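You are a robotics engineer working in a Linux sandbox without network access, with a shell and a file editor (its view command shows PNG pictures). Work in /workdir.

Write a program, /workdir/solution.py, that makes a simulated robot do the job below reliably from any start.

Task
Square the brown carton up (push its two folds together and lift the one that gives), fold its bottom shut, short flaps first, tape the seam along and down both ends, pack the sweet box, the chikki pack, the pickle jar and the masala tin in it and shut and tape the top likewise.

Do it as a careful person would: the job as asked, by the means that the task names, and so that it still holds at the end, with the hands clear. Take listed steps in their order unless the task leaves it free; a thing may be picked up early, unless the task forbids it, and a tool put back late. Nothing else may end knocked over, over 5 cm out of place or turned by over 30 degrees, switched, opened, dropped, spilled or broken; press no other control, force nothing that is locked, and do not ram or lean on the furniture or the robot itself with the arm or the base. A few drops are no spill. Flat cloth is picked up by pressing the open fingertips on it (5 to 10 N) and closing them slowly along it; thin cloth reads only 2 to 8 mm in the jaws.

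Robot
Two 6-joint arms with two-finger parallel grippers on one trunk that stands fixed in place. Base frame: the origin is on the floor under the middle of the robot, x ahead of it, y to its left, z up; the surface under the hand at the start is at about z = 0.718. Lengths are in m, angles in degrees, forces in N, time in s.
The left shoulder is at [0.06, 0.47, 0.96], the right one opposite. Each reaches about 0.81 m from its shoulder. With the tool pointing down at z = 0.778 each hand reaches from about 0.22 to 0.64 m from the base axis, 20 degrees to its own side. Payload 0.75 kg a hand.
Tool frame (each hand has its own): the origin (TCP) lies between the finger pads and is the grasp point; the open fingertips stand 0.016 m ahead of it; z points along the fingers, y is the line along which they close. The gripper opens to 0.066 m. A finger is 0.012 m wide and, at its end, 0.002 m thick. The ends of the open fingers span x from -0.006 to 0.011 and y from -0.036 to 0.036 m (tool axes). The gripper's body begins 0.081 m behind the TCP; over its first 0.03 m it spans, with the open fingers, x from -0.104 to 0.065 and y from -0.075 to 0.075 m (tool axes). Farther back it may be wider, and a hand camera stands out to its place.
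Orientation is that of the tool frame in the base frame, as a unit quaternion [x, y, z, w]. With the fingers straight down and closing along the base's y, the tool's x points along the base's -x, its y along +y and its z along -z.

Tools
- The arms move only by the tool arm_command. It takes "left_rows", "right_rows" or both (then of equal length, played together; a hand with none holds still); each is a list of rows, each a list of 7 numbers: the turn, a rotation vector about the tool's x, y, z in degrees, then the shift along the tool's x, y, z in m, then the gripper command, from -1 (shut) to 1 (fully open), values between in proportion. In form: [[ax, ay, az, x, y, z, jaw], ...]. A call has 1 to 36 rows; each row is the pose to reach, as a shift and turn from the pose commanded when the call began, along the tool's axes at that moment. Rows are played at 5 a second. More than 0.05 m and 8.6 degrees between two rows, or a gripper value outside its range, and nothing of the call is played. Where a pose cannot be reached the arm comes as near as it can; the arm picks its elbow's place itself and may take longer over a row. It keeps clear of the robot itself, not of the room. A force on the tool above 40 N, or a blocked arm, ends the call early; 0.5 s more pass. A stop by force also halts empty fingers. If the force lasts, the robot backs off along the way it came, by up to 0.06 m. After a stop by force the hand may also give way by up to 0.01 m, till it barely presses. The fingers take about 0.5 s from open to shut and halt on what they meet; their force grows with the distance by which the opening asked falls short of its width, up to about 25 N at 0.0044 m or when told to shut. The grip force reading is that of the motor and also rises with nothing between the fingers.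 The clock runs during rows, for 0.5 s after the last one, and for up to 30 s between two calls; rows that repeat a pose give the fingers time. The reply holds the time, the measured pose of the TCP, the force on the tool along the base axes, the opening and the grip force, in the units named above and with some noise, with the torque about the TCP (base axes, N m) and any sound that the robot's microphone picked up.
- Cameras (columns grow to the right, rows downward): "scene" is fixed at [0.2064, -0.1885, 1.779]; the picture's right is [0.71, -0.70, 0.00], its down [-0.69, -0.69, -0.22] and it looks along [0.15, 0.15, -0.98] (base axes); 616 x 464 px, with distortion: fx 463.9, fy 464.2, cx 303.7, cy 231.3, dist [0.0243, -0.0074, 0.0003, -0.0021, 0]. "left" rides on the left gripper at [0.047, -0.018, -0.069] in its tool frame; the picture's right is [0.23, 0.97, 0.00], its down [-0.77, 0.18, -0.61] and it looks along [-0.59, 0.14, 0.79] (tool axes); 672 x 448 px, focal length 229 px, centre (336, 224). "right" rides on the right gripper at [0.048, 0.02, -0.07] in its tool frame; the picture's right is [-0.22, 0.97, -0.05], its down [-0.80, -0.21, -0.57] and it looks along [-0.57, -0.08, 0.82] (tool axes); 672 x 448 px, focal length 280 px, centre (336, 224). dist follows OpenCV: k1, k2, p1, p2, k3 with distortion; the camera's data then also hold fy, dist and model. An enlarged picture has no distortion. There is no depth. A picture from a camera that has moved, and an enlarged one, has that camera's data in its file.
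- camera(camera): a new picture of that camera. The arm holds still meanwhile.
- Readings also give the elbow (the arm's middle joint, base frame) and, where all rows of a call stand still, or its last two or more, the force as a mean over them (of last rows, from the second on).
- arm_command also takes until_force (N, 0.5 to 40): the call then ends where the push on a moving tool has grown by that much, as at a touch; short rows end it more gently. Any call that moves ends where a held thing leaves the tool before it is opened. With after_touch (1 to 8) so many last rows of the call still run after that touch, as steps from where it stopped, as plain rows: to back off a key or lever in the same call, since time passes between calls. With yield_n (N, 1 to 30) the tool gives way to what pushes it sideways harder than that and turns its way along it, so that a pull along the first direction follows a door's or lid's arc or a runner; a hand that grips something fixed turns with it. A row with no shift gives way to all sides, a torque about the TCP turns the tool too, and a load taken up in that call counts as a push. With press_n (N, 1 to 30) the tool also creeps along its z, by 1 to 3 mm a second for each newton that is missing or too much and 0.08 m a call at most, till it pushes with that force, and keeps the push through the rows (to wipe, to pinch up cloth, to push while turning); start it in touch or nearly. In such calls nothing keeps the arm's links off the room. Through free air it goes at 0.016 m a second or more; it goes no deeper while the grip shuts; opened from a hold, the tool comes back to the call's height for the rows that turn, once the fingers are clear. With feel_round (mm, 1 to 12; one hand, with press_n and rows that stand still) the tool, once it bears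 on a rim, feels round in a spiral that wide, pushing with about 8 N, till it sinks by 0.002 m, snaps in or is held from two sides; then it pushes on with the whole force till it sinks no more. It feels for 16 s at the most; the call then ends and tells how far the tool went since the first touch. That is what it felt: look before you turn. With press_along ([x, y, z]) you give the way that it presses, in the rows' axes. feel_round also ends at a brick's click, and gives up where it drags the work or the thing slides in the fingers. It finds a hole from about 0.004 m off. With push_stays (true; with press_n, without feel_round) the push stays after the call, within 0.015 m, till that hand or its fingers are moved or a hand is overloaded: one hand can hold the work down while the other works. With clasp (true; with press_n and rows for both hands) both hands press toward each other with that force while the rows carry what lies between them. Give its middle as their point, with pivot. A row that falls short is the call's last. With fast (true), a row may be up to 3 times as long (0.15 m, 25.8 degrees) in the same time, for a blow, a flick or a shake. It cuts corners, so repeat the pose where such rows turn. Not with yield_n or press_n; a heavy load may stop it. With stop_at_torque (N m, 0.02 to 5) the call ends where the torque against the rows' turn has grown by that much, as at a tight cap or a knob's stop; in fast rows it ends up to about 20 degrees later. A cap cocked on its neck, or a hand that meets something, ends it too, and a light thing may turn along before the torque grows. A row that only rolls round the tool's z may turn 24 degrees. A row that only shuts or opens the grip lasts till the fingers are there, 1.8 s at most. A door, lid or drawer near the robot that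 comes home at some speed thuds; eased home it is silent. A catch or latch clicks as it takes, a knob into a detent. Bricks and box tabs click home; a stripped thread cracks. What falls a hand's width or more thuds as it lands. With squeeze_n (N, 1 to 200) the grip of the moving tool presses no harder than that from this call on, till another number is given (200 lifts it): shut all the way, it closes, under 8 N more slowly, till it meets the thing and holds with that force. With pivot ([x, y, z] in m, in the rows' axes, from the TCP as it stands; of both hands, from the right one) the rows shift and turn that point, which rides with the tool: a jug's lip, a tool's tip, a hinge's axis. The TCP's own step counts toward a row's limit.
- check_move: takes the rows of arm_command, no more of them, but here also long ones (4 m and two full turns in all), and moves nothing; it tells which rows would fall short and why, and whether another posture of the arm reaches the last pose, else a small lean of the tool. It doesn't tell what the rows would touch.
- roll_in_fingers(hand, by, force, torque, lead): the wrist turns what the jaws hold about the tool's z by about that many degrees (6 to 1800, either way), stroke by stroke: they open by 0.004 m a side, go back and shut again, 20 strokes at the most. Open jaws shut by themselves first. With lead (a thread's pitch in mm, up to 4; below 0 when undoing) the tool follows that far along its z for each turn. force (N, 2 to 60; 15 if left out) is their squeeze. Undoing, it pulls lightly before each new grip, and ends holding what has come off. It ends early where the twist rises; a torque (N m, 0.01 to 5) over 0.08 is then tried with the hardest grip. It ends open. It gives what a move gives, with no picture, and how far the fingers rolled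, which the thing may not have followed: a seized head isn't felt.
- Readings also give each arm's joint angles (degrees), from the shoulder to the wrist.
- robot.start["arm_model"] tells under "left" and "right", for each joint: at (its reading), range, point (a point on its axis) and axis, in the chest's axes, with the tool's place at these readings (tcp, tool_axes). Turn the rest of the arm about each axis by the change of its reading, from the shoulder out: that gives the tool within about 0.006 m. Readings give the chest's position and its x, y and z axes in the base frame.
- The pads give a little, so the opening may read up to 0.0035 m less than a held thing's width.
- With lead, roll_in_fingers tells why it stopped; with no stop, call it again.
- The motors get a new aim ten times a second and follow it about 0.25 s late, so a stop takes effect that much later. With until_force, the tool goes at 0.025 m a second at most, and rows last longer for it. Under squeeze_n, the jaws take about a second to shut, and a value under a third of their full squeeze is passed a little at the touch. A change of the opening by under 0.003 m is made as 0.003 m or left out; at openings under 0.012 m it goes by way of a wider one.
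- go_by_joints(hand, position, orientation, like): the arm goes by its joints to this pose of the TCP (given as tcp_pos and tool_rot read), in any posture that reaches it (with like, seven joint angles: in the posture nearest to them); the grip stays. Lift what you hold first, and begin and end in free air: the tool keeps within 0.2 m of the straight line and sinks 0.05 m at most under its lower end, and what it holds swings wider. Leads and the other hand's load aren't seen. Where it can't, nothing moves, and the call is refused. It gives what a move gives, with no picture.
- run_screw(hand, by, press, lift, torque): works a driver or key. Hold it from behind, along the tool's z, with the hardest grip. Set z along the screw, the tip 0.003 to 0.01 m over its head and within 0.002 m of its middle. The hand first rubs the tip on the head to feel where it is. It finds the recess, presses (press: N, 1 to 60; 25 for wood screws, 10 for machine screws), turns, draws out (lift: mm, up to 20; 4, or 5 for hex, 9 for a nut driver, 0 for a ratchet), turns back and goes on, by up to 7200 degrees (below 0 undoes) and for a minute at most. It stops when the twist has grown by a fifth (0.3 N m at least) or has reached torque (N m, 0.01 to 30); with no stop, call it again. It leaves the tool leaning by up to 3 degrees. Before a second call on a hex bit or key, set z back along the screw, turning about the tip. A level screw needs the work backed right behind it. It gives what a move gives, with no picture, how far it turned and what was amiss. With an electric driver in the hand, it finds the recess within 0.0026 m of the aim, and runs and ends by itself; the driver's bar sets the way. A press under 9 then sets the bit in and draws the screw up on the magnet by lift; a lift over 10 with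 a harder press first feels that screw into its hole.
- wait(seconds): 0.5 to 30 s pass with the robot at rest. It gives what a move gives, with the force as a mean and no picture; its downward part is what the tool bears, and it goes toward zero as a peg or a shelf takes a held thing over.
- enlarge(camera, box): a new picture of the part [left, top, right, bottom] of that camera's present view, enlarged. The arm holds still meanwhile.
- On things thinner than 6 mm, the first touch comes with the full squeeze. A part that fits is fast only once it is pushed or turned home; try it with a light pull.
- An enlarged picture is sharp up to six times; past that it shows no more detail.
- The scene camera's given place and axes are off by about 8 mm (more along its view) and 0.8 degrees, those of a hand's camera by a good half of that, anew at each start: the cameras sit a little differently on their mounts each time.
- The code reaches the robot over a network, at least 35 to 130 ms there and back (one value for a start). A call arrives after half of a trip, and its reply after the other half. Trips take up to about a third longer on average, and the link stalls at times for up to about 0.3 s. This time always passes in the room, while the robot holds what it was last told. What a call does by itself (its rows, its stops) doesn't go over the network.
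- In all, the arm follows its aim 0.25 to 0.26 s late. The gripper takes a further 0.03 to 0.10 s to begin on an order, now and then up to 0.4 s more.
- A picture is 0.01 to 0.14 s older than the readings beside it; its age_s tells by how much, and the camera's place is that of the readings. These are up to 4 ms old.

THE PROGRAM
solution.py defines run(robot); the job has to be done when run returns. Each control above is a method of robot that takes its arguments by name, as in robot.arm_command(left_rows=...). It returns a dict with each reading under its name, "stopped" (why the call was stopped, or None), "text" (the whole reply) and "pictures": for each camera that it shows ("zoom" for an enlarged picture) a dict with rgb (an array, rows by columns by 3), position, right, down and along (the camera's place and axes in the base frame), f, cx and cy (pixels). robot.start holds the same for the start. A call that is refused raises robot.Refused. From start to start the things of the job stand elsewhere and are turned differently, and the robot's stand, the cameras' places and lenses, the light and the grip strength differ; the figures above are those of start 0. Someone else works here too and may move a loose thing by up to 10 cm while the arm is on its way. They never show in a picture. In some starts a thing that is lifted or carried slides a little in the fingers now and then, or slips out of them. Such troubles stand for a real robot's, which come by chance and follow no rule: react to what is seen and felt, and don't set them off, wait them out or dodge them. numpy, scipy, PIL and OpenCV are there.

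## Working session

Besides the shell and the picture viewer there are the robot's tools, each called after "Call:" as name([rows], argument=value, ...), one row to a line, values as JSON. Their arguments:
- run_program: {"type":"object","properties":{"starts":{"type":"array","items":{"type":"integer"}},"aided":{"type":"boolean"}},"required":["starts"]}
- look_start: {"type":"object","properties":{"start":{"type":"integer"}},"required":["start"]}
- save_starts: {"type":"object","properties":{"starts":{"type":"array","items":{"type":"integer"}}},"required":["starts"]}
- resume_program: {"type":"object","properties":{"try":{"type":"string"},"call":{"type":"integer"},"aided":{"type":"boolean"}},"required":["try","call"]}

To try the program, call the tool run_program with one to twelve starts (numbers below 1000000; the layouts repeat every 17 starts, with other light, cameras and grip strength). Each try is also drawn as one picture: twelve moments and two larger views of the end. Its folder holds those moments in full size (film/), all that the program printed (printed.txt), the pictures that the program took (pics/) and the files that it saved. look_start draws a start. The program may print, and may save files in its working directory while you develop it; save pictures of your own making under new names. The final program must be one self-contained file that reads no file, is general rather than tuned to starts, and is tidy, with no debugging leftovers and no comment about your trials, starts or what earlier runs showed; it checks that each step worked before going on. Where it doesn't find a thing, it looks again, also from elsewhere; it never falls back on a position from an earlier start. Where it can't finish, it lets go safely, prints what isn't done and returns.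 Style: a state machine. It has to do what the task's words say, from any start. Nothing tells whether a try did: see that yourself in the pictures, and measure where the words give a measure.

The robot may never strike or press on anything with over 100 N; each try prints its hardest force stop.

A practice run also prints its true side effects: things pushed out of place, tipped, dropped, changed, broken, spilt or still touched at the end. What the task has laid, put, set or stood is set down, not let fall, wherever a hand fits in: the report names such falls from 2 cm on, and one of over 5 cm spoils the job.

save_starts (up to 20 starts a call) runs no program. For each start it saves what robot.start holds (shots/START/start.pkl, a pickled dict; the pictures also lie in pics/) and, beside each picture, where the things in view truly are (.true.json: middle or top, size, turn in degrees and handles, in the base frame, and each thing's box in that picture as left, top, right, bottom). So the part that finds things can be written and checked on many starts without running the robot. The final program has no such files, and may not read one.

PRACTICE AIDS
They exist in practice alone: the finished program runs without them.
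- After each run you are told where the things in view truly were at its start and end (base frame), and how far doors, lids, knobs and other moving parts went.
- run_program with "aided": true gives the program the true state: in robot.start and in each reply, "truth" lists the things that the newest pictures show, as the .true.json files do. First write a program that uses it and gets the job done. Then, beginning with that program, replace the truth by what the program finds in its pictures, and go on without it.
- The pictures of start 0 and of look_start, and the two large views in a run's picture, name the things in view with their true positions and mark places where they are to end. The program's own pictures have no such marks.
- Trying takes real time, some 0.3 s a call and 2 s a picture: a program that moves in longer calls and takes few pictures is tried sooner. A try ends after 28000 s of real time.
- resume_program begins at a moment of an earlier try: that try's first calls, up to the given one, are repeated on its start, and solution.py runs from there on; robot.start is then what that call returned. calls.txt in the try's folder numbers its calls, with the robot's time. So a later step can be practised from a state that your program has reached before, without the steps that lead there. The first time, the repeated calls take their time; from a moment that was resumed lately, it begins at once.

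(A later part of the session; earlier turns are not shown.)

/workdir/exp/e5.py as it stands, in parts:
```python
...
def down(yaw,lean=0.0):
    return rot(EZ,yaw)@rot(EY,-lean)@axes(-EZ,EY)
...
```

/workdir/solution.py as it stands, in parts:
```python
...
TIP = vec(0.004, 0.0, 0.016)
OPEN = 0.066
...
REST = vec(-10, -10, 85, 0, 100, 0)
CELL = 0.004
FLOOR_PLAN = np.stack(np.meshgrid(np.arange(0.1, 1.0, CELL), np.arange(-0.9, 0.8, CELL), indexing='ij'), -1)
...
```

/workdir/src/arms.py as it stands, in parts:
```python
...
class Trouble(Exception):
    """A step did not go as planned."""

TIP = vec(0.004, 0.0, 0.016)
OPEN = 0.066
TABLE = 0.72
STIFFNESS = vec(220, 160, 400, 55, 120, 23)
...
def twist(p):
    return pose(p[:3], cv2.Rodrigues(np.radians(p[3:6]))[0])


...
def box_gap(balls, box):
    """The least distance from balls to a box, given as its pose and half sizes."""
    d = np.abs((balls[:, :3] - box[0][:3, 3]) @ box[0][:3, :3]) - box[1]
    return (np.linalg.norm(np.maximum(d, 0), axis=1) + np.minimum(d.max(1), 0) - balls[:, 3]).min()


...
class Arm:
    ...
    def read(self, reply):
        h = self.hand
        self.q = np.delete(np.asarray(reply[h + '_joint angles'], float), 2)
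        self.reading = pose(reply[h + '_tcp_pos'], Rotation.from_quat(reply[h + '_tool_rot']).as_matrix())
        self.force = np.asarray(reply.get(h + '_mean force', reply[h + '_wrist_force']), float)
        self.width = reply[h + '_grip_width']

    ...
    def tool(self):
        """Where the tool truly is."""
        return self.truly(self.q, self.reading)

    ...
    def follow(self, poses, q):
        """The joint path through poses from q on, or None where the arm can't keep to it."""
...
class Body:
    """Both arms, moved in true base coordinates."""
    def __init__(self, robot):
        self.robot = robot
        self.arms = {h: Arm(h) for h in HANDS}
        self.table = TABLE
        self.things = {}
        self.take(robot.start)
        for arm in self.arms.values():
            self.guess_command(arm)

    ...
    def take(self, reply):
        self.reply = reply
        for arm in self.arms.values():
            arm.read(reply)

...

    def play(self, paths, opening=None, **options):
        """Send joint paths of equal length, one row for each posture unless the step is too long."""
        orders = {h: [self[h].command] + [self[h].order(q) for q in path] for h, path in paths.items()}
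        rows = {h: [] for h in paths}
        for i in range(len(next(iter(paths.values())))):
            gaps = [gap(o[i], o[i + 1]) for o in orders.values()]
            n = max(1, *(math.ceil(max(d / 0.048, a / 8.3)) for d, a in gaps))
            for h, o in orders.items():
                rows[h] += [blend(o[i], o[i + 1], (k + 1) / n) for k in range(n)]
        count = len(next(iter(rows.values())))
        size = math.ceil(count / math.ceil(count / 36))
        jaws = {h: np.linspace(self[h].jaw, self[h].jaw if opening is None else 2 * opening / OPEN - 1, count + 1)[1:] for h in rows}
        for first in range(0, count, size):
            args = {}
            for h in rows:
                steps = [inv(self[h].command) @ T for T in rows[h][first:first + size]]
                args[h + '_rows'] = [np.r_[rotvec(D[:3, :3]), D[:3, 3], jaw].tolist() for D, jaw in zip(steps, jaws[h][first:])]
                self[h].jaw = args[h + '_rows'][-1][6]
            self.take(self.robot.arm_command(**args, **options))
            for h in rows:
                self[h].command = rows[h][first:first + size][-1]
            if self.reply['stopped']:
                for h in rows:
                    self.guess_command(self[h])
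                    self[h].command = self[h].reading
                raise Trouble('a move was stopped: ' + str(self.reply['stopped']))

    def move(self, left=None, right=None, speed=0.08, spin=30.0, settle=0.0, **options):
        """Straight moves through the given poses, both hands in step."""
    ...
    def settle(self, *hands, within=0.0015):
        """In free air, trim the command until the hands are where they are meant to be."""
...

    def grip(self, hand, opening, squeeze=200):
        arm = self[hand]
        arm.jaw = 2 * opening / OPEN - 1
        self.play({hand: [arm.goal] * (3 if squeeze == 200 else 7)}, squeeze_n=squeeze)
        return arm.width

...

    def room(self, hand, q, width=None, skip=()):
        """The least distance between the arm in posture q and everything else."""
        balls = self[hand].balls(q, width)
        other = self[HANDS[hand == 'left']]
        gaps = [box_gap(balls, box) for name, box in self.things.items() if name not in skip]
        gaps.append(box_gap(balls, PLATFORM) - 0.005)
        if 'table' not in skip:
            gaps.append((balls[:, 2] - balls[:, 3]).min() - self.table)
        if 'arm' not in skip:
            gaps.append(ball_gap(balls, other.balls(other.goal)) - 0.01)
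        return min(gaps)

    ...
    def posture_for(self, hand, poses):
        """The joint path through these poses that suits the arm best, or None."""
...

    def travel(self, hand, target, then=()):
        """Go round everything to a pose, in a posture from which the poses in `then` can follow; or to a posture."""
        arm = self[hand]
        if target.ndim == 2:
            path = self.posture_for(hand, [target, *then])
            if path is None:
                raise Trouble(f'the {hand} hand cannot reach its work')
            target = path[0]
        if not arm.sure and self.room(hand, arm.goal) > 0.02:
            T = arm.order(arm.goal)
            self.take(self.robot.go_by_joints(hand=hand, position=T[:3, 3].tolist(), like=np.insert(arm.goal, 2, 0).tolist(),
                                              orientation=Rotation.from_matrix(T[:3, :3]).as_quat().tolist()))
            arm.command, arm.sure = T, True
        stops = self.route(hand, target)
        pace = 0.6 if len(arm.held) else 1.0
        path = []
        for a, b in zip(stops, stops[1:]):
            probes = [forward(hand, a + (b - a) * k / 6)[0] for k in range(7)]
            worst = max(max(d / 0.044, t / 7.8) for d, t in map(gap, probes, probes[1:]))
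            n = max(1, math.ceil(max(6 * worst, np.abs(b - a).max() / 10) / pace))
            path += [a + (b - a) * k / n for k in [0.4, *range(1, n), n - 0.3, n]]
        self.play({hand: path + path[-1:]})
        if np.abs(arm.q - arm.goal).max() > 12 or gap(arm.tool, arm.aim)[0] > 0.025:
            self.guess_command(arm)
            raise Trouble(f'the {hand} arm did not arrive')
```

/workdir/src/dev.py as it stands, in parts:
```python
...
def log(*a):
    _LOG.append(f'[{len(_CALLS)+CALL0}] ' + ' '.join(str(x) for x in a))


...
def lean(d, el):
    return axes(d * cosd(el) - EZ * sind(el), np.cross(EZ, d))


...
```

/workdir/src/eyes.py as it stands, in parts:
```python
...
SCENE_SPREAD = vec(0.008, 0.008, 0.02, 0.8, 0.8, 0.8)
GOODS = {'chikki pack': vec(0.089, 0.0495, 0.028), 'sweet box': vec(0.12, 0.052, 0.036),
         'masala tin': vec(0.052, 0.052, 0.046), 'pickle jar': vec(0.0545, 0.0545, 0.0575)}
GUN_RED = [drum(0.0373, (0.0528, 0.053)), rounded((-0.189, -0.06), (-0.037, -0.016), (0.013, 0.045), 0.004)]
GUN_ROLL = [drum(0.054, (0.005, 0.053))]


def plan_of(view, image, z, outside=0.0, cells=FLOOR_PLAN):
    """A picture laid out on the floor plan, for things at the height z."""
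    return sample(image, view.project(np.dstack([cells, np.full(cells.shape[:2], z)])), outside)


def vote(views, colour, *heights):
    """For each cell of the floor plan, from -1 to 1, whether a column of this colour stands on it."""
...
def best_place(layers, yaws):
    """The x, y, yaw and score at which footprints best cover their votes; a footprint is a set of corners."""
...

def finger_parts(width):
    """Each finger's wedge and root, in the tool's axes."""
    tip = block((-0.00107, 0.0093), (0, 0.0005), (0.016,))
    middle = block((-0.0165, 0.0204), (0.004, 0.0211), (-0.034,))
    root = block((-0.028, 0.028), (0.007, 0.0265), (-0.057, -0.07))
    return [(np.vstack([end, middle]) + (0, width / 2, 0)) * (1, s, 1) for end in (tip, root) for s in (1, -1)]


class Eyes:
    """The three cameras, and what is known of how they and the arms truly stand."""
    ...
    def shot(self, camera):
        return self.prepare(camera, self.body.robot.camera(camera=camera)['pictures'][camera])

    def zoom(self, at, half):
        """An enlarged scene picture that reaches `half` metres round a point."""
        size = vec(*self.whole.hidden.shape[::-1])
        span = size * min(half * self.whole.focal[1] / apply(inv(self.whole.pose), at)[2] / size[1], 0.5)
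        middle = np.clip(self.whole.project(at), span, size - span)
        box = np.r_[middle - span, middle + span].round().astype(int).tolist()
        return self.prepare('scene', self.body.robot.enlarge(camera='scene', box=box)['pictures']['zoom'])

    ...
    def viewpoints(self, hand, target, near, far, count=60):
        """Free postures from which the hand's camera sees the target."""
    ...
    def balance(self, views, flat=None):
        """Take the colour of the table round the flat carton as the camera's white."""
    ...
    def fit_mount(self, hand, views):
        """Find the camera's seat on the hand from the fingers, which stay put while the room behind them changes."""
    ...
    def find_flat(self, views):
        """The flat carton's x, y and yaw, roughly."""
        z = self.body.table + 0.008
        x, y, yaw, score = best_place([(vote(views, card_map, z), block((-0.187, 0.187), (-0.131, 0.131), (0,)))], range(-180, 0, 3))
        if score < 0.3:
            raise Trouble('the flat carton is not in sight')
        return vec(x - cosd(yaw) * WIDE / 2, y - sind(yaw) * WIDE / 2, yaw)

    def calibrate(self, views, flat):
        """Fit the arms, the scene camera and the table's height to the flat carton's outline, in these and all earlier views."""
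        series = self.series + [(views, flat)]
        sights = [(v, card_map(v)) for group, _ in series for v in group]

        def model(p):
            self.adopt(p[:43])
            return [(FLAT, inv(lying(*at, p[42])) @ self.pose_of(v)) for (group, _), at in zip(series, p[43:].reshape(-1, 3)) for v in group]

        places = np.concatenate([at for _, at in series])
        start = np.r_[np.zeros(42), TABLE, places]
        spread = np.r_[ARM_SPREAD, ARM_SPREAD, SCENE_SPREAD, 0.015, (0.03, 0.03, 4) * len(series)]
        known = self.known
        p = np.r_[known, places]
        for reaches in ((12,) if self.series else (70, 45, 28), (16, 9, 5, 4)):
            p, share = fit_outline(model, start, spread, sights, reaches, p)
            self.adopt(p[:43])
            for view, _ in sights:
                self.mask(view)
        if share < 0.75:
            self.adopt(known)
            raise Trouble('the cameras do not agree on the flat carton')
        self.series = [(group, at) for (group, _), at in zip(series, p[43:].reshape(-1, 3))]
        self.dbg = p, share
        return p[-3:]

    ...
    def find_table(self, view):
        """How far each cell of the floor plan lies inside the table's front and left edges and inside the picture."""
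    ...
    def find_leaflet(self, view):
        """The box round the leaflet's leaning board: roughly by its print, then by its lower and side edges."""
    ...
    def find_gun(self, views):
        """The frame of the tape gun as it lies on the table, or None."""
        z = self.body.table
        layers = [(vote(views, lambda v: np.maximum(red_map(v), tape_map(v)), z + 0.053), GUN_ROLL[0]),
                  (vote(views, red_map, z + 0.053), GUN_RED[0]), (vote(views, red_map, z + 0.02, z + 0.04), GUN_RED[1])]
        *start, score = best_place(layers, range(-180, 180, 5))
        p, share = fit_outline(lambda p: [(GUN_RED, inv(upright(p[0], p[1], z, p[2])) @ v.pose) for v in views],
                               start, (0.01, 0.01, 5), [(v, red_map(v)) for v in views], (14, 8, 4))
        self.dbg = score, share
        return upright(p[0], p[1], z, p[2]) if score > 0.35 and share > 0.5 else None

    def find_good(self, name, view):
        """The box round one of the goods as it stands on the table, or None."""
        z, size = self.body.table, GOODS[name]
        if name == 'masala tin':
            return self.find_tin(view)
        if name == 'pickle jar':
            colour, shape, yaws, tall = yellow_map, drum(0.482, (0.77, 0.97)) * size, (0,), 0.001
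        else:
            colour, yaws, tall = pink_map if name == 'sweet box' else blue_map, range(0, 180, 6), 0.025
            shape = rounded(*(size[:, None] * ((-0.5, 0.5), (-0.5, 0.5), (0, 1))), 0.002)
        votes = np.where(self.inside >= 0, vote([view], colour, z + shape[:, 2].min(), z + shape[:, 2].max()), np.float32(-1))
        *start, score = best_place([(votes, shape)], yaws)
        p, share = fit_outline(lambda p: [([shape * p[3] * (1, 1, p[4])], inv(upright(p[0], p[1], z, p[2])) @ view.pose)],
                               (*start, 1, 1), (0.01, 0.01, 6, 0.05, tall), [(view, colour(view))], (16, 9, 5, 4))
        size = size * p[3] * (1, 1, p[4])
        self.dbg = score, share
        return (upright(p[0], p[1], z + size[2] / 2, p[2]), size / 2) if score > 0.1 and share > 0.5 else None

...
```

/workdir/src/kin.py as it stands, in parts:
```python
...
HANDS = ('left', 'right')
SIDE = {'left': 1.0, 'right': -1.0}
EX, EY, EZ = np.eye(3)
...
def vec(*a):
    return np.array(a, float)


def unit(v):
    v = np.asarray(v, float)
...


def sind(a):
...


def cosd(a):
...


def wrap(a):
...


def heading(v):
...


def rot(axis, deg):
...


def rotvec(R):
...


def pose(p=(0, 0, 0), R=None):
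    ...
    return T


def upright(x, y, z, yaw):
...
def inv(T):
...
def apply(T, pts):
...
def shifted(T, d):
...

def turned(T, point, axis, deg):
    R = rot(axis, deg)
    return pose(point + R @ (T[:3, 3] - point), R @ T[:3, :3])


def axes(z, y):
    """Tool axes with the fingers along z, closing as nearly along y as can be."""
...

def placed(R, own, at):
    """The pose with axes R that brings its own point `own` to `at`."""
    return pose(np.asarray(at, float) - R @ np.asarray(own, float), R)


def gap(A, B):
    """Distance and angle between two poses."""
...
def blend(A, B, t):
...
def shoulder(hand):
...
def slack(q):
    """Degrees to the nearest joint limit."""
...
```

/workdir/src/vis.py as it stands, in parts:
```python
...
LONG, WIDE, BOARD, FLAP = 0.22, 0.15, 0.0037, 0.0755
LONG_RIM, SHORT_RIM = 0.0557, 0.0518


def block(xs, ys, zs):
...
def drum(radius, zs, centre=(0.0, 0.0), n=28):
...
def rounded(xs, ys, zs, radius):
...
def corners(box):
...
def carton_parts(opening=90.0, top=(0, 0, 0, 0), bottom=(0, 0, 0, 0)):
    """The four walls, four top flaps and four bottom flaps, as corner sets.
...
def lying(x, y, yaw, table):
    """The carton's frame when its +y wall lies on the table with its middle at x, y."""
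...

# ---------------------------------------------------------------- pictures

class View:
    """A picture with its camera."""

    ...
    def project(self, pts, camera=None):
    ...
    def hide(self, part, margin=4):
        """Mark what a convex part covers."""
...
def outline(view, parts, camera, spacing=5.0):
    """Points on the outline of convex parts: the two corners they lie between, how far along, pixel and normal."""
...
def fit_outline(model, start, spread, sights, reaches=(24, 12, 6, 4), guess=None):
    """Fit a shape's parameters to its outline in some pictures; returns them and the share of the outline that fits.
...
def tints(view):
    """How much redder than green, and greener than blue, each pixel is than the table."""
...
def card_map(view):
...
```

```bash
cd /workdir && cp -r src old/src_$(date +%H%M) && python3 - <<'E'
def sub(f,*pairs):
    s=open(f).read()
    for a,b in zip(pairs[::2],pairs[1::2]):
        assert s.count(a)==1,(f,a,s.count(a))
        s=s.replace(a,b)
    open(f,'w').write(s)
open('ed.py','w').write('''def sub(f,*pairs):
    f=f if '/' in f or '.' in f else f'/workdir/src/{f}.py'
    s=open(f).read()
    for a,b in zip(pairs[::2],pairs[1::2]):
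        assert s.count(a)==1,(f,a,s.count(a))
        s=s.replace(a,b)
    open(f,'w').write(s)
def between(f,a,b,new):
    f=f if '/' in f or '.' in f else f'/workdir/src/{f}.py'
    s=open(f).read(); assert s.count(a)==1,(a,s.count(a))
    i=s.index(a); j=len(s) if b is None else s.index(b,i+len(a))
    open(f,'w').write(s[:i]+new+s[j:])
''')
exec(open('ed.py').read())
sub('kin','''def placed(''','''def lean(way, dip, flipped=False):
    """Tool axes with the fingers along a level way, dipping by an angle; flipped, the hand's camera is on top."""
    return axes(way * cosd(dip) - EZ * sind(dip), np.cross(EZ, way) * (-1 if flipped else 1))


def placed(''','''def turned(T, point, axis, deg):
    R = rot(axis, deg)
    return pose(point + R @ (T[:3, 3] - point), R @ T[:3, :3])
''','''def raised(T, height):
    return shifted(T, height * EZ)
''')
sub('arms',
'''TIP = vec(0.004, 0.0, 0.016)
''','''TIP = vec(0.004, 0.0, 0.016)
TIP_FRONT, TIP_BACK = vec(0.0093, 0.0, 0.016), vec(-0.001, 0.0, 0.016)  # the corners toward and away from the camera
''',
'''        self.things = {}
''','''        self.things = {}
        self.sounds = ''
''',
'''        self.reply = reply
''','''        self.reply = reply
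        self.sounds += f"{reply.get('heard') or ''} "
''',
'''        self.force = np.asarray(reply.get(h + '_mean force', reply[h + '_wrist_force']), float)
''','',
'def play(self, paths, opening=None, **options):','def play(self, paths, **options):',
'''        jaws = {h: np.linspace(self[h].jaw, self[h].jaw if opening is None else 2 * opening / OPEN - 1, count + 1)[1:] for h in rows}
''','',
'''[np.r_[rotvec(D[:3, :3]), D[:3, 3], jaw].tolist() for D, jaw in zip(steps, jaws[h][first:])]
                self[h].jaw = args[h + '_rows'][-1][6]
''','''[np.r_[rotvec(D[:3, :3]), D[:3, 3], self[h].jaw].tolist() for D in steps]
''',
'''[box_gap(balls, box) for name, box in self.things.items() if name not in skip]''','''[box_gap(balls, box) for name, boxes in self.things.items() if name not in skip for box in boxes]''',
'''    def travel(self''','''    def can(self, hand, poses, width=OPEN, skip=(), margin=0.002):
        """Whether the hand can go through these poses with ease, touching only the table and what is skipped."""
        path = self.posture_for(hand, poses)
        return bool(path) and all(slack(q) > 4 and q[2] > 30 for q in path) and all(
            self.room(hand, q, width, (*skip, 'table', 'arm')) > margin for q in path[::-1])

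    def travel(self''',
'''            target = path[0]
''','''            target = path[0]
        if np.abs(target - arm.goal).max() < 0.01:
            return
''')
between('arms','    def grip(self','    def room(self','''    def grip(self, opening, *hands, squeeze=200):
        """Set the jaws while the hands stand still."""
        jaw = 2 * opening / OPEN - 1
        hands = [h for h in hands if self[h].jaw != jaw]
        for h in hands:
            self[h].jaw = jaw
        if hands:
            self.play({h: [self[h].goal] * (4 if opening else 7) for h in hands}, squeeze_n=squeeze)

    def bear(self, hand, force=(0, 0, 0), at=TIP):
        """From the next move on, lean on what the tool's point `at` touches with about this force."""
        self[hand].push = (np.asarray(force, float), at)

''')
sub('vis','''

# ---------------------------------------------------------------- pictures
''','''

def box_of(part):
    """The pose and half sizes of a block, from its corners."""
    edges = part[[4, 2, 1]] - part[0]
    size = np.linalg.norm(edges, axis=1)
    return pose(part.mean(0), edges.T / size), size / 2


class Carton:
    """Where the carton is and how it is folded; rim is the height of its rim, or 0 while it lies on its side."""

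    def __init__(self, place, opening, rim=0.0, upper=(0, 0, 0, 0), lower=(0, 0, 0, 0)):
        self.state, self.rim = np.r_[place, opening, upper, lower].astype(float), rim

    place = property(lambda self: self.state[:3])
    opening = property(lambda self: self.state[3])
    longs = property(lambda self: self.state[4:8:2])
    shorts = property(lambda self: self.state[5:8:2])

    def frame(self, table):
        """Standing: the middle of the rim, x along the seam. Lying: under the lower long wall, x to the fold that gives."""
        x, y, yaw = self.place
        return upright(x, y, table + self.rim, yaw)

    def parts(self, table, state=None):
        x, y, yaw, opening, *flaps = self.state if state is None else state
        parts = np.array(carton_parts(opening, flaps[:4], flaps[4:]))
        if not self.rim:
            return apply(lying(x, y, yaw, table), parts)
        return apply(upright(x, y, table + self.rim - LONG_RIM, yaw), parts - parts[:4].mean((0, 1)))

    def near(self, place, distance, angle):
        return np.linalg.norm(self.place[:2] - place[:2]) < distance and abs(wrap(self.place[2] - place[2])) < angle


# ---------------------------------------------------------------- pictures
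''','''LONG_RIM, SHORT_RIM = 0.0557, 0.0518
''','''LONG_RIM, SHORT_RIM = 0.0557, 0.0518
ON_FLAPS, ON_BOTTOM = 2 * LONG_RIM + FLAP, 2 * LONG_RIM + 0.0025
''')
sub('eyes','''GUN_ROLL = [drum(0.054, (0.005, 0.053))]
''','''GUN_ROLL = drum(0.054, (0.005, 0.053))
COLOURS = {'chikki pack': blue_map, 'sweet box': pink_map, 'pickle jar': yellow_map}
''','GUN_ROLL[0]','GUN_ROLL',
"""GOODS = {'chikki pack': vec(0.089, 0.0495, 0.028), 'sweet box': vec(0.12, 0.052, 0.036),
         'masala tin': vec(0.052, 0.052, 0.046), 'pickle jar': vec(0.0545, 0.0545, 0.0575)}""",
"""GOODS = {'sweet box': vec(0.12, 0.052, 0.036), 'chikki pack': vec(0.089, 0.0495, 0.028),
         'pickle jar': vec(0.0545, 0.0545, 0.0575), 'masala tin': vec(0.052, 0.052, 0.046)}""",
'''def finger_parts(''','''def cells_of(points):
    return ((np.asarray(points)[..., :2] - FLOOR_PLAN[0, 0]) / CELL).round().astype(np.int32)


def plan_at(plan, points):
    i, j = np.moveaxis(np.clip(cells_of(points), 0, np.array(plan.shape) - 1), -1, 0)
    return plan[i, j]


def distance_plan(shapes):
    """For each cell of the floor plan, the distance to the nearest of these convex shapes."""
    free = np.ones(FLOOR_PLAN.shape[:2], np.uint8)
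    for shape in shapes:
        cv2.fillPoly(free, [cv2.convexHull(cells_of(shape)[:, ::-1].copy())], 0)
    return ndimage.distance_transform_edt(free) * CELL


def coloured_part(name, size):
    """The part of one of the goods that has its telling colour, about the middle of the whole."""
    if name == 'pickle jar':
        return drum(0.482, (0.27, 0.47)) * size
    return rounded(*(size[:, None] * (-0.5, 0.5)), 0.002)


def finger_parts(''',
'''        self.dbg = p, share
''','','''        self.dbg = score, share
        return upright(p[0], p[1], z, p[2]) if''','''        return upright(p[0], p[1], z, p[2]) if''')
between('eyes','    def find_good(self',None,'''    def find_good(self, name, view, expected=None, floor=0.0):
        """The box round one of the goods as it stands at this height over the table, or None."""
        z, size = self.body.table + floor, GOODS[name]
        if name not in COLOURS:
            return self.find_tin(view, expected, z + size[2])
        colour, shape = COLOURS[name], coloured_part(name, size) + size[2] / 2 * EZ
        yaws, tall = ((0,), 0.001) if size[0] == size[1] else (range(0, 180, 6), 0.025)
        votes = np.where(self.inside >= 0, vote([view], colour, z + shape[:, 2].min(), z + shape[:, 2].max()), np.float32(-1))
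        *start, score = best_place([(votes, shape)], yaws)
        p, share = fit_outline(lambda p: [([shape * p[3] * (1, 1, p[4])], inv(upright(p[0], p[1], z, p[2])) @ view.pose)],
                               (*start, 1, 1), (0.01, 0.01, 6, 0.05, tall), [(view, colour(view))], (16, 9, 5, 4))
        size = size * p[3] * (1, 1, p[4])
        return (upright(p[0], p[1], z + size[2] / 2, p[2]), size / 2) if score > 0.1 and share > 0.5 else None

    def find_tin(self, view, expected, z):
        """The tin's lid has the table's colour: seek a sharp ring round a plain, colourless disc."""
        cells, step = cv2.resize(FLOOR_PLAN[15:190, 100:390], None, fx=2.5, fy=2.5), CELL / 2.5
        gx, gy = np.gradient(np.log(plan_of(view, cv2.GaussianBlur(view.rgb.mean(2), (0, 0), 0.6), z, 0, cells) + 4))
        grain = (gx + 1j * gy) ** 2 / (gx * gx + gy * gy + 0.012 ** 2)
        bare = copy.copy(view)
        bare.hidden = view.hidden | (np.hypot(*tints(view)) > 0.25)
        for name in ('leaflet', 'chikki pack'):
            for box in self.body.things.get(name, ()):
                bare.hide(corners(box))
        plain = cv2.blur((1.0 - plan_of(bare, bare.hidden, z, 1, cells)) * (np.hypot(gx, gy) < 0.06), (19, 19))
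        plain *= cv2.resize(self.inside[15:190, 100:390], None, fx=2.5, fy=2.5) >= 0
        if expected is not None:
            plain *= 1 + 0.6 * (np.linalg.norm(cells - expected[:2], axis=2) < 0.015)
        round_about = np.add.outer(np.arange(-21, 22), 1j * np.arange(-21, 22)) * step
        best = (0.0,)
        for radius in np.arange(0.0225, 0.029, 0.001):
            ring = np.exp(-((np.abs(round_about) - radius) / 0.0013) ** 2)
            ring = ring / ring.sum() * np.exp(2j * np.angle(round_about))
            score = (cv2.filter2D(grain.real, -1, ring.real) + cv2.filter2D(grain.imag, -1, ring.imag)) * plain
            best = max(best, (score.max(), radius + 0.0005, *cells.reshape(-1, 2)[score.argmax()]))
        tall = GOODS['masala tin'][2]
        return (pose((*best[2:], z - tall / 2)), vec(best[1], best[1], tall / 2)) if best[0] > 0.58 else None

    def find_held(self, hand, parts, colour, hold):
        """The tool's pose in the frame of the thing that it holds, given about what it is; or None."""
        view = self.shot(hand)
        mount = self.body[hand].mount
        p, share = fit_outline(lambda p: [(parts, hold @ twist(p) @ mount)], np.zeros(6), (0.006, 0.001, 0.006, 1.5, 10, 1.5),
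                               [(view, colour(view))], (50, 30, 16, 8, 4))
        return hold @ twist(p) if share > 0.4 else None

    def find_carton(self, views, carton, free):
        """Correct the first `free` numbers of the carton's state, by the area that it covers and then by its outline."""
        table, start = self.body.table, carton.state
        sights = [(v, card_map(v)) for v in views]
        small = [cv2.resize((2 * member - 1) * (1 - v.hidden), None, fx=0.25, fy=0.25, interpolation=cv2.INTER_AREA) for v, member in sights]
        reach = vec(0.1, 0.1, 30, 40, 100, 100, 100, 100, 25, 10, 25, 10)[:free]

        def parts(p):
            return carton.parts(table, np.r_[p, start[free:]])

        def masks(p):
            shape = parts(p)
            for view, signed in zip(views, small):
                mask = np.zeros(signed.shape, np.uint8)
                for px in np.clip((view.project(shape) - 1.5) * 4, -3e4, 3e4).astype(np.int32):
                    cv2.fillConvexPoly(mask, cv2.convexHull(px), 1, cv2.LINE_8, 4)
                yield mask

        def cover(p):
            return sum((mask * signed).sum() / area for mask, signed, area in zip(masks(p), small, areas)) - 0.04 * np.abs((p - start[:free]) / reach).sum()

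        p = start[:free]
        areas = [max(mask.sum(), 1000) for mask in masks(p)]
        for scale, count in ((1, 2), (0.5, 3), (1, free), (0.3, free), (0.15, free)):
            for step in np.diag(reach * scale)[:count]:
                p = max((p + step * k for k in np.linspace(-1, 1, 9)), key=cover)
        p, share = fit_outline(lambda p: [(shape, v.pose) for shape in [parts(p)] for v in views], p, reach * 0.1, sights, (16, 9, 5, 4))
        if share < 0.55:
            raise Trouble('the carton is not as it should be')
        carton.state = np.r_[p, start[free:]]
''')
E
cat > src/job.py <<'E'


# ---------------------------------------------------------------- loose things

GUN = 'tape gun'
GUN_BLOCKS = [block((-0.054, 0.054), (-0.054, 0.054), (0, 0.058)), block((-0.19, -0.05), (-0.037, -0.016), (0, 0.046)),
              block((0.04, 0.118), (-0.073, -0.02), (0, 0.058))]
GUN_GRASP = placed(lean(EX, 46, True), (0.004, 0, 0.006), (-0.069, -0.0265, 0.018))
GUN_BRACED = placed(lean(EX, 39, True), (0.004, 0, 0.006), (-0.0715, -0.0265, 0.018))  # its tail rests against the hand
ROLLER = vec(0.1055, -0.061, 0.029)
WORK_ZONE = [block((0.29, 0.57), (-0.3, 0.1), (0,))]
SEARCH_SPOTS = ((0.45, 0.2), (0.55, -0.15), (0.45, -0.5), (0.45, 0.45))


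def is_round(name):
    return GOODS[name][0] == GOODS[name][1]


def rim_points(shapes):
    """Points along the footprints of upright blocks."""
    return np.vstack([np.linspace(shape[i], shape[j], 4, endpoint=False) for shape in shapes for i, j in ((0, 2), (2, 6), (6, 4), (4, 0))])


def hover(T, table):
    """From where the hand's camera sees what is to be grasped at T."""
    return shifted(T, 0.03 * T[:3, 0] * (1, 1, 0) + (table + 0.11 - apply(T, TIP)[2]) * EZ)


class Bench:
    """The goods and the tape gun: finding, taking, moving and setting them down."""

    def __init__(self, body, eyes):
        self.body, self.eyes = body, eyes
        self.frames, self.halves = {}, {}
        self.load = self.hand = self.hold = None
        self.gun_home = None

    def shapes(self, name, frame):
        return [apply(frame, b) for b in GUN_BLOCKS] if name == GUN else [corners((frame, self.halves[name]))]

    def note(self, name, frame):
        self.frames[name] = frame
        self.body.things[name] = [box_of(shape) for shape in self.shapes(name, frame)]

    def clear_of(self, skip):
        """The floor plan's distances from all things but these."""
        return distance_plan([corners(box) for name, boxes in self.body.things.items() if name not in skip for box in boxes])

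    def spot(self, name, *views):
        """Note where these views show a thing; whether they do."""
        before = self.frames.get(name)
        if name == GUN:
            frame = self.eyes.find_gun(views)
        else:
            frame, half = self.eyes.find_good(name, views[0], None if before is None else before[:3, 3]) or (None, None)
            if frame is not None:
                self.halves[name] = (half + self.halves.get(name, half)) / 2
                if before is not None and is_round(name):
                    frame[:3, :3] = before[:3, :3]
                elif before is not None and frame[:3, 0] @ before[:3, 0] < 0:
                    frame = frame @ upright(0, 0, 0, 180)
        if frame is not None:
            self.note(name, frame)
        return frame is not None

    def seek(self, names, hands):
        """Find things anew: with the scene camera while these hands are out of its way, else with their cameras."""
        body, eyes = self.body, self.eyes
        spots = [vec(*xy, body.table) for xy in SEARCH_SPOTS]
        if names == [GUN]:
            spots.sort(key=lambda at: at[1])

        def views():
            for h in hands:
                body.travel(h, REST)
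            for at in spots:
                yield eyes.zoom(at, 0.28)
            for turn in range(2):
                for at in spots:
                    h = min(hands, key=lambda h: np.linalg.norm(at - shoulder(h)))
                    for q in eyes.viewpoints(h, at, 0.3, 0.42, 2)[turn:turn + 1]:
                        body.travel(h, q)
                        yield eyes.shot(h)

        for view in views():
            names = [name for name in names if not self.spot(name, view)]
            if not names:
                return
        raise Trouble(f'the {names[0]} is not to be found')

    def reach_for(self, name, hand, hold, opening=OPEN):
        """Look at a thing from close by and, if it is still there, put the open fingers round it."""
        body, before = self.body, self.frames[name]
        T = before @ hold
        above = raised(T, 0.1) if name == GUN else hover(T, body.table)
        body.grip(opening, hand)
        body.travel(hand, above, [raised(T, 0.05), T])
        seen = self.spot(name, self.eyes.shot(hand), *([self.eyes.shot('scene')] if name == GUN else []))
        if not seen:
            self.seek([name], [hand])
        distance, angle = gap(before, self.frames[name])
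        if distance > 0.012 or angle > 6:
            raise Trouble(f'the {name} has been moved')
        T = self.frames[name] @ hold
        body.travel(hand, above, [raised(T, 0.05), T])
        body.move(**{hand: raised(T, 0.045)}, settle=0.0015)
        body.move(**{hand: T}, speed=0.04, settle=0.003)
        if gap(body[hand].tool, T)[0] > 0.008:
            raise Trouble(f'the fingers did not get round the {name}')

    def take(self, name, hand, hold):
        """Grasp a thing and lift it."""
        body, arm = self.body, self.body[hand]
        if name == GUN:
            width, squeeze, weight, balls = 0.021, 200, 3.0, vec((-0.01, -0.01, 0.029, 0.065), (0.09, -0.05, 0.029, 0.04))
        else:
            x, y, z = self.halves[name]
            width, squeeze, weight, balls = 2 * y, 10, 1.5, vec(*[(k * (x - y), 0, 0, math.hypot(y, z)) for k in (0, -1, 1)])
        self.reach_for(name, hand, hold)
        body.grip(0, hand, squeeze=squeeze)
        if abs(arm.width - width) > 0.009:
            raise Trouble(f'the {name} is not in the jaws')
        self.load, self.hand, self.hold = name, hand, GUN_BRACED if name == GUN else hold
        del body.things[name]
        arm.held = np.c_[apply(inv(self.hold), balls[:, :3]), balls[:, 3]]
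        arm.weight = (weight, arm.held[0, :3])
        body.move(**{hand: raised(arm.aim, 0.03)}, speed=0.03)
        body.move(**{hand: raised(arm.aim, 0.03)})

    def check_hold(self):
        """See how the load sits in the fingers now."""
        name = self.load
        if self.body[self.hand].width < 0.012:
            raise Trouble(f'the {name} has slipped out')
        if name == GUN:
            hold = self.eyes.find_held(self.hand, GUN_RED, red_map, self.hold)
        elif name in COLOURS:
            hold = self.eyes.find_held(self.hand, [coloured_part(name, 2 * self.halves[name])], COLOURS[name], self.hold)
        else:
            hold = None
        if hold is not None:
            self.hold = hold

    def release(self, frame, opening=OPEN):
        arm = self.body[self.hand]
        arm.weight, arm.held = (0.0, TIP), np.zeros((0, 4))
        self.note(self.load, frame)
        self.load = None
        self.body.grip(opening, self.hand)

    def set_down(self, frame):
        """Carry the load to a place on the table and let go of it there."""
        body, hand = self.body, self.hand
        body.travel(hand, raised(frame @ self.hold, 0.05), [frame @ self.hold])
        self.check_hold()
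        T = frame @ self.hold
        body.move(**{hand: raised(T, 0.015)}, settle=0.002)
        body.move(**{hand: raised(T, -0.001)}, speed=0.02)
        self.release(frame)
        body.move(**{hand: raised(T, 0.07)})

    def grasp(self, name, turn, tilt, offset=0.0):
        """The tool's pose in the frame of one of the goods."""
        depth = 0.015 if name == 'chikki pack' else 0.019
        return upright(0, 0, 0, turn) @ placed(lean(EX, 90 - tilt), TIP, (offset, 0, self.halves[name][2] - depth))

    def graspable(self, name, hand, hold, frame, margin=0.002):
        T = frame @ hold
        skip = (name, 'carton') if max(box[0][2, 3] for box in self.body.things['carton']) < self.body.table + 0.02 else (name,)
        return self.body.can(hand, [raised(T, 0.1) if name == GUN else hover(T, self.body.table), raised(T, 0.05), T], OPEN, skip, margin)

    def packing_grasp(self, name, frame, margin=0.002):
        """A grasp from above with which the left hand can take the thing from there into the carton, or None."""
        if is_round(name):
            out = heading(frame[:3, 3] - shoulder('left')) - heading(frame[:3, 0])
            holds = [self.grasp(name, out + turn, 10) for turn in sorted(range(-150, 151, 30), key=abs)]
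        else:
            holds = sorted((self.grasp(name, turn, 0, 0.013) for turn in (0, 180)), key=lambda hold: (frame @ hold)[:3, 0] @ (0.5, -1, 0))
        return next((hold for hold in holds if self.graspable(name, 'left', hold, frame, margin)), None)

    def plan_move(self, name, zone):
        """A hand, a grasp and a place out of the zone from which the thing can be packed, or at least nearer to the left hand."""
        here, half = self.frames[name], self.halves[name]
        z, room = self.body.table + half[2], self.clear_of([name])
        places = block(np.arange(0.24, 0.68, 0.012), np.arange(-0.1, 0.6, 0.012), (0,) if is_round(name) else range(0, 360, 30))
        frames = np.array([upright(x, y, z, yaw) for x, y, yaw in places])
        rim = drum(half[0], (0,), n=12) if is_round(name) else rim_points(self.shapes(name, np.eye(4)))
        rims = np.einsum('nij,kj->nki', frames[:, :3, :3], rim) + frames[:, None, :3, 3]
        free, outside = plan_at(room, rims).min(1), plan_at(zone, rims).min(1)
        far = np.linalg.norm(places[:, :2] - shoulder('left')[:2], axis=1)
        safe = (free > 0.025) & (plan_at(self.eyes.inside, rims).min(1) > 0.012)
        cost = (0.1 * np.linalg.norm(places[:, :2] - here[:2, 3], axis=1) - np.minimum(free, 0.04) - 2 * np.minimum(outside, 0.025)
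                - np.minimum(plan_at(self.eyes.inside, rims).min(1), 0.03))
        goals = (('left', safe & (outside > 0.012) & (far < 0.6), cost, True), ('right', safe & (far < 0.66), far + cost, False))
        turns = range(0, 360, 30 if is_round(name) else 180)
        for hand, allowed, order, final in goals:
            ranked = frames[allowed][np.argsort(order[allowed])]
            holds = [self.grasp(name, turn, tilt) for tilt in (0, 15, 30, -15, 42) for turn in turns]
            holds = [hold for hold in holds if self.graspable(name, hand, hold, here)][:6]
            for hold in holds:
                for frame in ranked[:150 if final else None]:
                    if is_round(name):
                        swing = heading(frame[:3, 3] - shoulder(hand)) - heading(here[:3, 3] - shoulder(hand))
                        frame = pose(frame[:3, 3], rot(EZ, swing) @ here[:3, :3])
                    if self.graspable(name, hand, hold, frame) and not (final and self.packing_grasp(name, frame, 0.008) is None):
                        return hand, hold, frame
        return None

    def make_room(self, names, zone):
        """Move one of these goods if any stands in the zone or can't be packed from where it is; whether one was moved."""
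        amiss = [name for name in names if self.packing_grasp(name, self.frames[name]) is None
                 or plan_at(zone, rim_points(self.shapes(name, self.frames[name] @ np.diag([0.8 if is_round(name) else 1] * 3 + [1])))).min() < 0.002]
        if not amiss:
            return False
        for name in sorted(names, key=lambda name: min(gap(self.frames[name], self.frames[other])[0] for other in amiss)):
            plan = self.plan_move(name, zone)
            if plan:
                self.take(name, *plan[:2])
                self.set_down(plan[2])
                return True
        raise Trouble(f'there is no way to move the {amiss[0]} aside')

    def gun_handy(self, frame, zone, margin):
        return plan_at(zone, rim_points(self.shapes(GUN, frame))).min() > margin and all(
            self.graspable(GUN, 'right', GUN_GRASP, frame @ upright(0, 0, 0, turn), margin) for turn in (-400 * margin, 400 * margin))

    def slide_gun(self, goals):
        """Slide the gun by its handle to the first of these places to which there is a way."""
        body, here, room = self.body, self.frames[GUN], self.clear_of([GUN])
        holds = [placed(rot(EX, side) @ lean(EX, dip, flipped), TIP, (-0.085, -0.0265, 0.02))
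                 for side in (0, 12, -12) for dip in (90, 110) for flipped in (False, True)]
        holds = [hold for hold in holds if self.graspable(GUN, 'right', hold, here, 0.006)]
        least = min(plan_at(room, rim_points(self.shapes(GUN, here))).min(), 0.012)
        for goal in goals:
            for hold in holds:
                way = [blend(here @ hold, goal @ hold, t) for t in np.linspace(0, 1, 9)]
                rims = np.vstack([rim_points(self.shapes(GUN, T @ inv(hold))) for T in way])
                if plan_at(room, rims).min() >= least and body.can('right', [raised(way[0], 0.1), *way, raised(way[-1], 0.07)], OPEN, [GUN]):
                    self.reach_for(GUN, 'right', hold, 0.05)
                    body.grip(0, 'right', squeeze=12)
                    if self.gun_home is None:
                        self.gun_home = self.frames[GUN]
                    body.move(right=way[-1], speed=0.05, spin=20)
                    self.note(GUN, goal)
                    body.grip(0.05, 'right')
                    body.move(right=raised(way[-1], 0.07))
                    if not self.spot(GUN, self.eyes.shot('right'), self.eyes.shot('scene')):
                        self.seek([GUN], ['right'])
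                    return
        raise Trouble('there is no way to slide the tape gun')

    def make_gun_handy(self, zone):
        """Slide the gun out of the zone to where it can be taken for taping, if it has to be; whether it was slid."""
        here = self.frames[GUN]
        if self.gun_handy(here, zone, 0.004):
            return False
        goals = [upright(x, y, self.body.table, yaw) for x, y, yaw in block(np.arange(0.38, 0.66, 0.02), np.arange(-0.66, -0.38, 0.02), range(-40, 70, 10))]
        goals.sort(key=lambda goal: np.dot(gap(here, goal), (1, 0.0015)))
        self.slide_gun(goal for goal in goals if self.gun_handy(goal, zone, 0.018))
        return True


# ---------------------------------------------------------------- the job

FLAT_SPOT, STAND_SPOT = vec(0.43, -0.02, -90), vec(0.39, -0.04, -90)
BOTTOM_SPOT, TOP_SPOT = vec(0.38, -0.09, -15), vec(0.39, 0.01, -20)
WATCH = vec(50, -38, 125, 0, 58, 0)
SLOTS = {'sweet box': (-0.01, 0.0), 'chikki pack': (0.056, 0.0), 'pickle jar': (-0.002, 0.032), 'masala tin': (-0.002, -0.032)}
MM = 0.001


def at_flap(side, angle, radius):
    """A point on a long flap that is folded in by an angle, in the rim's frame."""
    return vec(0, side * ((WIDE + BOARD) / 2 - radius * sind(angle)), radius * cosd(angle))


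def on_seam(x, y, z, dip):
    """The left hand with its fingertips side by side along the seam, in the rim's frame."""
    return placed(lean(-EY, dip, True), TIP_BACK, vec(x, y, z) * MM)


def gun_at(x, z, pitch):
    """The gun upright over the seam with its roller at x, z, in the rim's frame."""
    return placed(rot(EY, pitch) @ np.column_stack([unit(EX - EZ), unit(EX + EZ), -EY]), ROLLER, vec(x, 0, z) * MM)


class Job:
    """The states of the job. Each begins with a look, checks its own outcome and returns the next state."""

    def __init__(self, robot):
        self.body = Body(robot)
        self.eyes = Eyes(self.body)
        self.bench = Bench(self.body, self.eyes)
        self.carton = None
        self.done = []
        self.visits = collections.Counter()

    # -- looking at the carton

    @property
    def frame(self):
        return self.carton.frame(self.body.table)

    @property
    def unpacked(self):
        return [name for name in GOODS if f'pack the {name}' not in self.done]

    def expect(self, carton=None):
        self.carton = carton or self.carton
        self.body.things['carton'] = [box_of(part) for part in self.carton.parts(self.body.table)]

    def glance(self, free=None):
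        """Find the carton from where the hands are."""
        carton = self.carton
        views = [self.eyes.zoom(carton.parts(self.body.table).mean((0, 1)), 0.27), *map(self.eyes.shot, HANDS)]
        self.eyes.find_carton(views, carton, free or {0: 4, ON_BOTTOM: 8, ON_FLAPS: 12}[carton.rim])
        self.expect()
        return views

    def inspect(self):
        """Stand back and find the carton."""
        self.expect()
        for h in HANDS:
            self.body.travel(h, WATCH)
        self.body.grip(OPEN, *HANDS)
        return self.glance()

    def approach(self, opening, **ways):
        """Bring hands to the starts of their ways, and make sure that the carton has stayed put meanwhile."""
        self.body.grip(opening, *ways)
        for h, way in ways.items():
            self.body.travel(h, way[0], way[1:])
        self.body.settle(*ways)
        now = copy.copy(self.carton)
        self.eyes.find_carton([self.eyes.zoom(self.frame[:3, 3], 0.3)], now, 3)
        if not now.near(self.carton.place, 0.015, 6):
            raise Trouble('the carton has been moved')

    def both(self, opening, stance, steps, speed=0.035):
        """Both hands in step from either side; stance(side, *step) is a pose and a push in the rim's frame."""
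        K = self.frame
        if opening is not None:
            self.approach(opening, **{h: [K @ stance(SIDE[h], *step)[0] for step in steps] for h in HANDS})
            steps = steps[1:]
        for step in steps:
            goals = {}
            for h in HANDS:
                T, push = stance(SIDE[h], *step)
                goals[h] = K @ T
                self.body.bear(h, K[:3, :3] @ push)
            self.body.move(**goals, speed=speed, spin=22)

    def look_round(self, count):
        """Pictures of the flat carton from postures of both arms that differ as much as can be."""
        body, views = self.body, {h: [] for h in HANDS}
        for h in HANDS:
            choice, tour = self.eyes.viewpoints(h, apply(self.frame, (WIDE / 2, 0, 0)), 0.26, 0.45, 80), [REST]
            for _ in range(count):
                tour.append(max(choice, key=lambda q: min(np.linalg.norm((q - p) * (1.5, 1.5, 1, 1, 1, 0.5)) for p in tour)))
            tour = tour[1:]
            while tour:
                body.travel(h, tour.pop(int(np.argmin([np.abs(q - body[h].goal).max() for q in tour]))))
                views[h].append(self.eyes.shot(h))
            body.travel(h, REST)
        return views

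    # -- getting ready

    def survey(self):
        """Find how the arms and cameras truly stand, and where everything is."""
        body, eyes = self.body, self.eyes
        body.things = {'unknown': [(pose((0.5, 0, 0.75)), vec(0.5, 1, 0.05)), (pose((0.82, 0, 0.85)), vec(0.2, 0.7, 0.15))]}
        for h in sorted(HANDS, key=lambda h: -abs(body[h].tool[1, 3])):
            body.travel(h, REST)
        scene = eyes.shot('scene')
        eyes.balance([scene])
        self.carton = Carton(eyes.find_flat([scene]), 2.1)
        flat = self.carton.place
        eyes.balance([scene], flat)
        views = self.look_round(8)
        for h in HANDS:
            eyes.balance(views[h], flat)
            eyes.fit_mount(h, views[h])
        flat = eyes.calibrate([scene, *views['left'], *views['right']], flat)
        eyes.find_table(scene)
        body.things = {'leaflet': [eyes.find_leaflet(scene)], 'unknown': body.things['unknown'][:1]}
        self.expect(Carton(flat, 2.1))
        self.bench.seek(list(GOODS), HANDS)
        if not self.bench.spot(GUN, scene, *views['right']):
            self.bench.seek([GUN], HANDS)
        del body.things['unknown']
        return self.clear_table

    def flat_way(self):
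        """The flat carton's frames on the way to its working spot, which keeps off the leaflet."""
        middle, room = pose((WIDE / 2, 0, 0)), distance_plan([corners(self.body.things['leaflet'][0])])
        for back in (0, 0.01, 0.02, 0.03, 0.04):
            goal = upright(FLAT_SPOT[0] - back, FLAT_SPOT[1], self.body.table, FLAT_SPOT[2])
            way = [blend(self.frame @ middle, goal @ middle, t) for t in np.linspace(0, 1, 9)]
            swept = [apply(T, block((-0.19, 0.19), (-0.133, 0.133), (0, 0.01))) for T in way]
            if plan_at(room, rim_points(swept[2:])).min() > 0.015:
                break
        return [T @ inv(middle) for T in way], swept

    def clear_table(self):
        """Move the goods and the gun out of the way of the carton and the hands."""
        zone = distance_plan(WORK_ZONE + self.flat_way()[1])
        if self.bench.make_room(self.unpacked, zone):
            self.bench.seek(self.unpacked, HANDS)
            return self.clear_table
        return self.clear_table if self.bench.make_gun_handy(zone) else self.slide_flat

    def slide_flat(self):
        """Slide the flat carton under the fingertips to where both hands can work on it."""
        body = self.body
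        self.inspect()
        way = self.flat_way()[0]
        if self.carton.near(vec(*way[-1][:2, 3], FLAT_SPOT[2]), 0.012, 4):
            return self.calibrate

        def touch(hand, frames, spots):
            out = unit((apply(inv(frames[4]), -shoulder(hand) + 2 * frames[4][:3, 3])) * (1, 1, 0))
            for dip, spot in itertools.product((90, 75, 60), spots):
                poses = [F @ placed(lean(out, dip), TIP_FRONT, (*spot, 0.008)) for F in frames]
                poses = [raised(poses[0], 0.05), *poses, raised(poses[-1], 0.05)]
                if plan_at(self.eyes.inside, poses[1][:3, 3]) > 0.04 and body.can(hand, poses, OPEN, ['carton']):
                    return poses
            return None

        ways = {h: touch(h, way, [(u, v) for v in (0, -0.04, 0.04, -0.09, 0.09)]) for h, u in zip(HANDS, (-0.07, 0.2))}
        if not all(ways.values()):
            shift = apply(way[-1], (WIDE / 2, 0, 0)) - apply(way[0], (WIDE / 2, 0, 0))
            ways = {'right': touch('right', [shifted(way[0], shift * t) for t in np.linspace(0, 0.7, 9)], [(WIDE / 2, 0), (WIDE / 2, 0.04)])}
            if not ways['right']:
                raise Trouble('the flat carton is out of reach')
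        self.approach(OPEN, **ways)
        body.move(**{h: way[1] for h, way in ways.items()}, speed=0.04)
        for h in ways:
            body.bear(h, -5 * EZ)
        body.move(**{h: way[1:2] + way[1:-1] for h, way in ways.items()}, speed=0.05, spin=12)
        for h in ways:
            body.bear(h)
        body.move(**{h: way[-1] for h, way in ways.items()})
        self.carton.place[:] = vec(*way[-1][:2, 3], FLAT_SPOT[2]) if len(ways) == 2 else self.carton.place + np.r_[0.7 * shift[:2], 0]
        self.inspect()
        return self.clear_table

    def calibrate(self):
        """Refine the arms' and cameras' fit where the work is done."""
        views = self.look_round(6)
        scene = self.eyes.zoom(apply(self.frame, (WIDE / 2, 0, 0)), 0.27)
        self.expect(Carton(self.eyes.calibrate([scene, *views['left'], *views['right']], self.carton.place), 2.1))
        return self.square

    # -- squaring

    def square(self):
        """The left hand stops one fold; the right one pushes the other toward it and lifts it, past square, as card springs back."""
        body = self.body
        self.inspect()
        if self.carton.opening > 72:
            self.done.append('square the carton')
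            return self.stand_up
        F = self.frame
        u = F[:3, 0]

        def stop(dip):
            return F @ placed(lean(EX, dip), TIP_BACK, (-LONG / 2 - 0.005, 0, 0.0104 * cosd(dip)))

        def fold(angle):
            return vec(LONG / 2 + BOARD + WIDE * cosd(angle), 0, BOARD + WIDE * sind(angle))

        def squeeze(angle, force, at):
            body.bear('left', u * force - 3 * EZ, TIP_BACK)
            body.bear('right', -unit(F[:3, :3] @ (fold(angle) + (LONG / 2, 0, -BOARD))) * force, at)

        def over_fold(angle):
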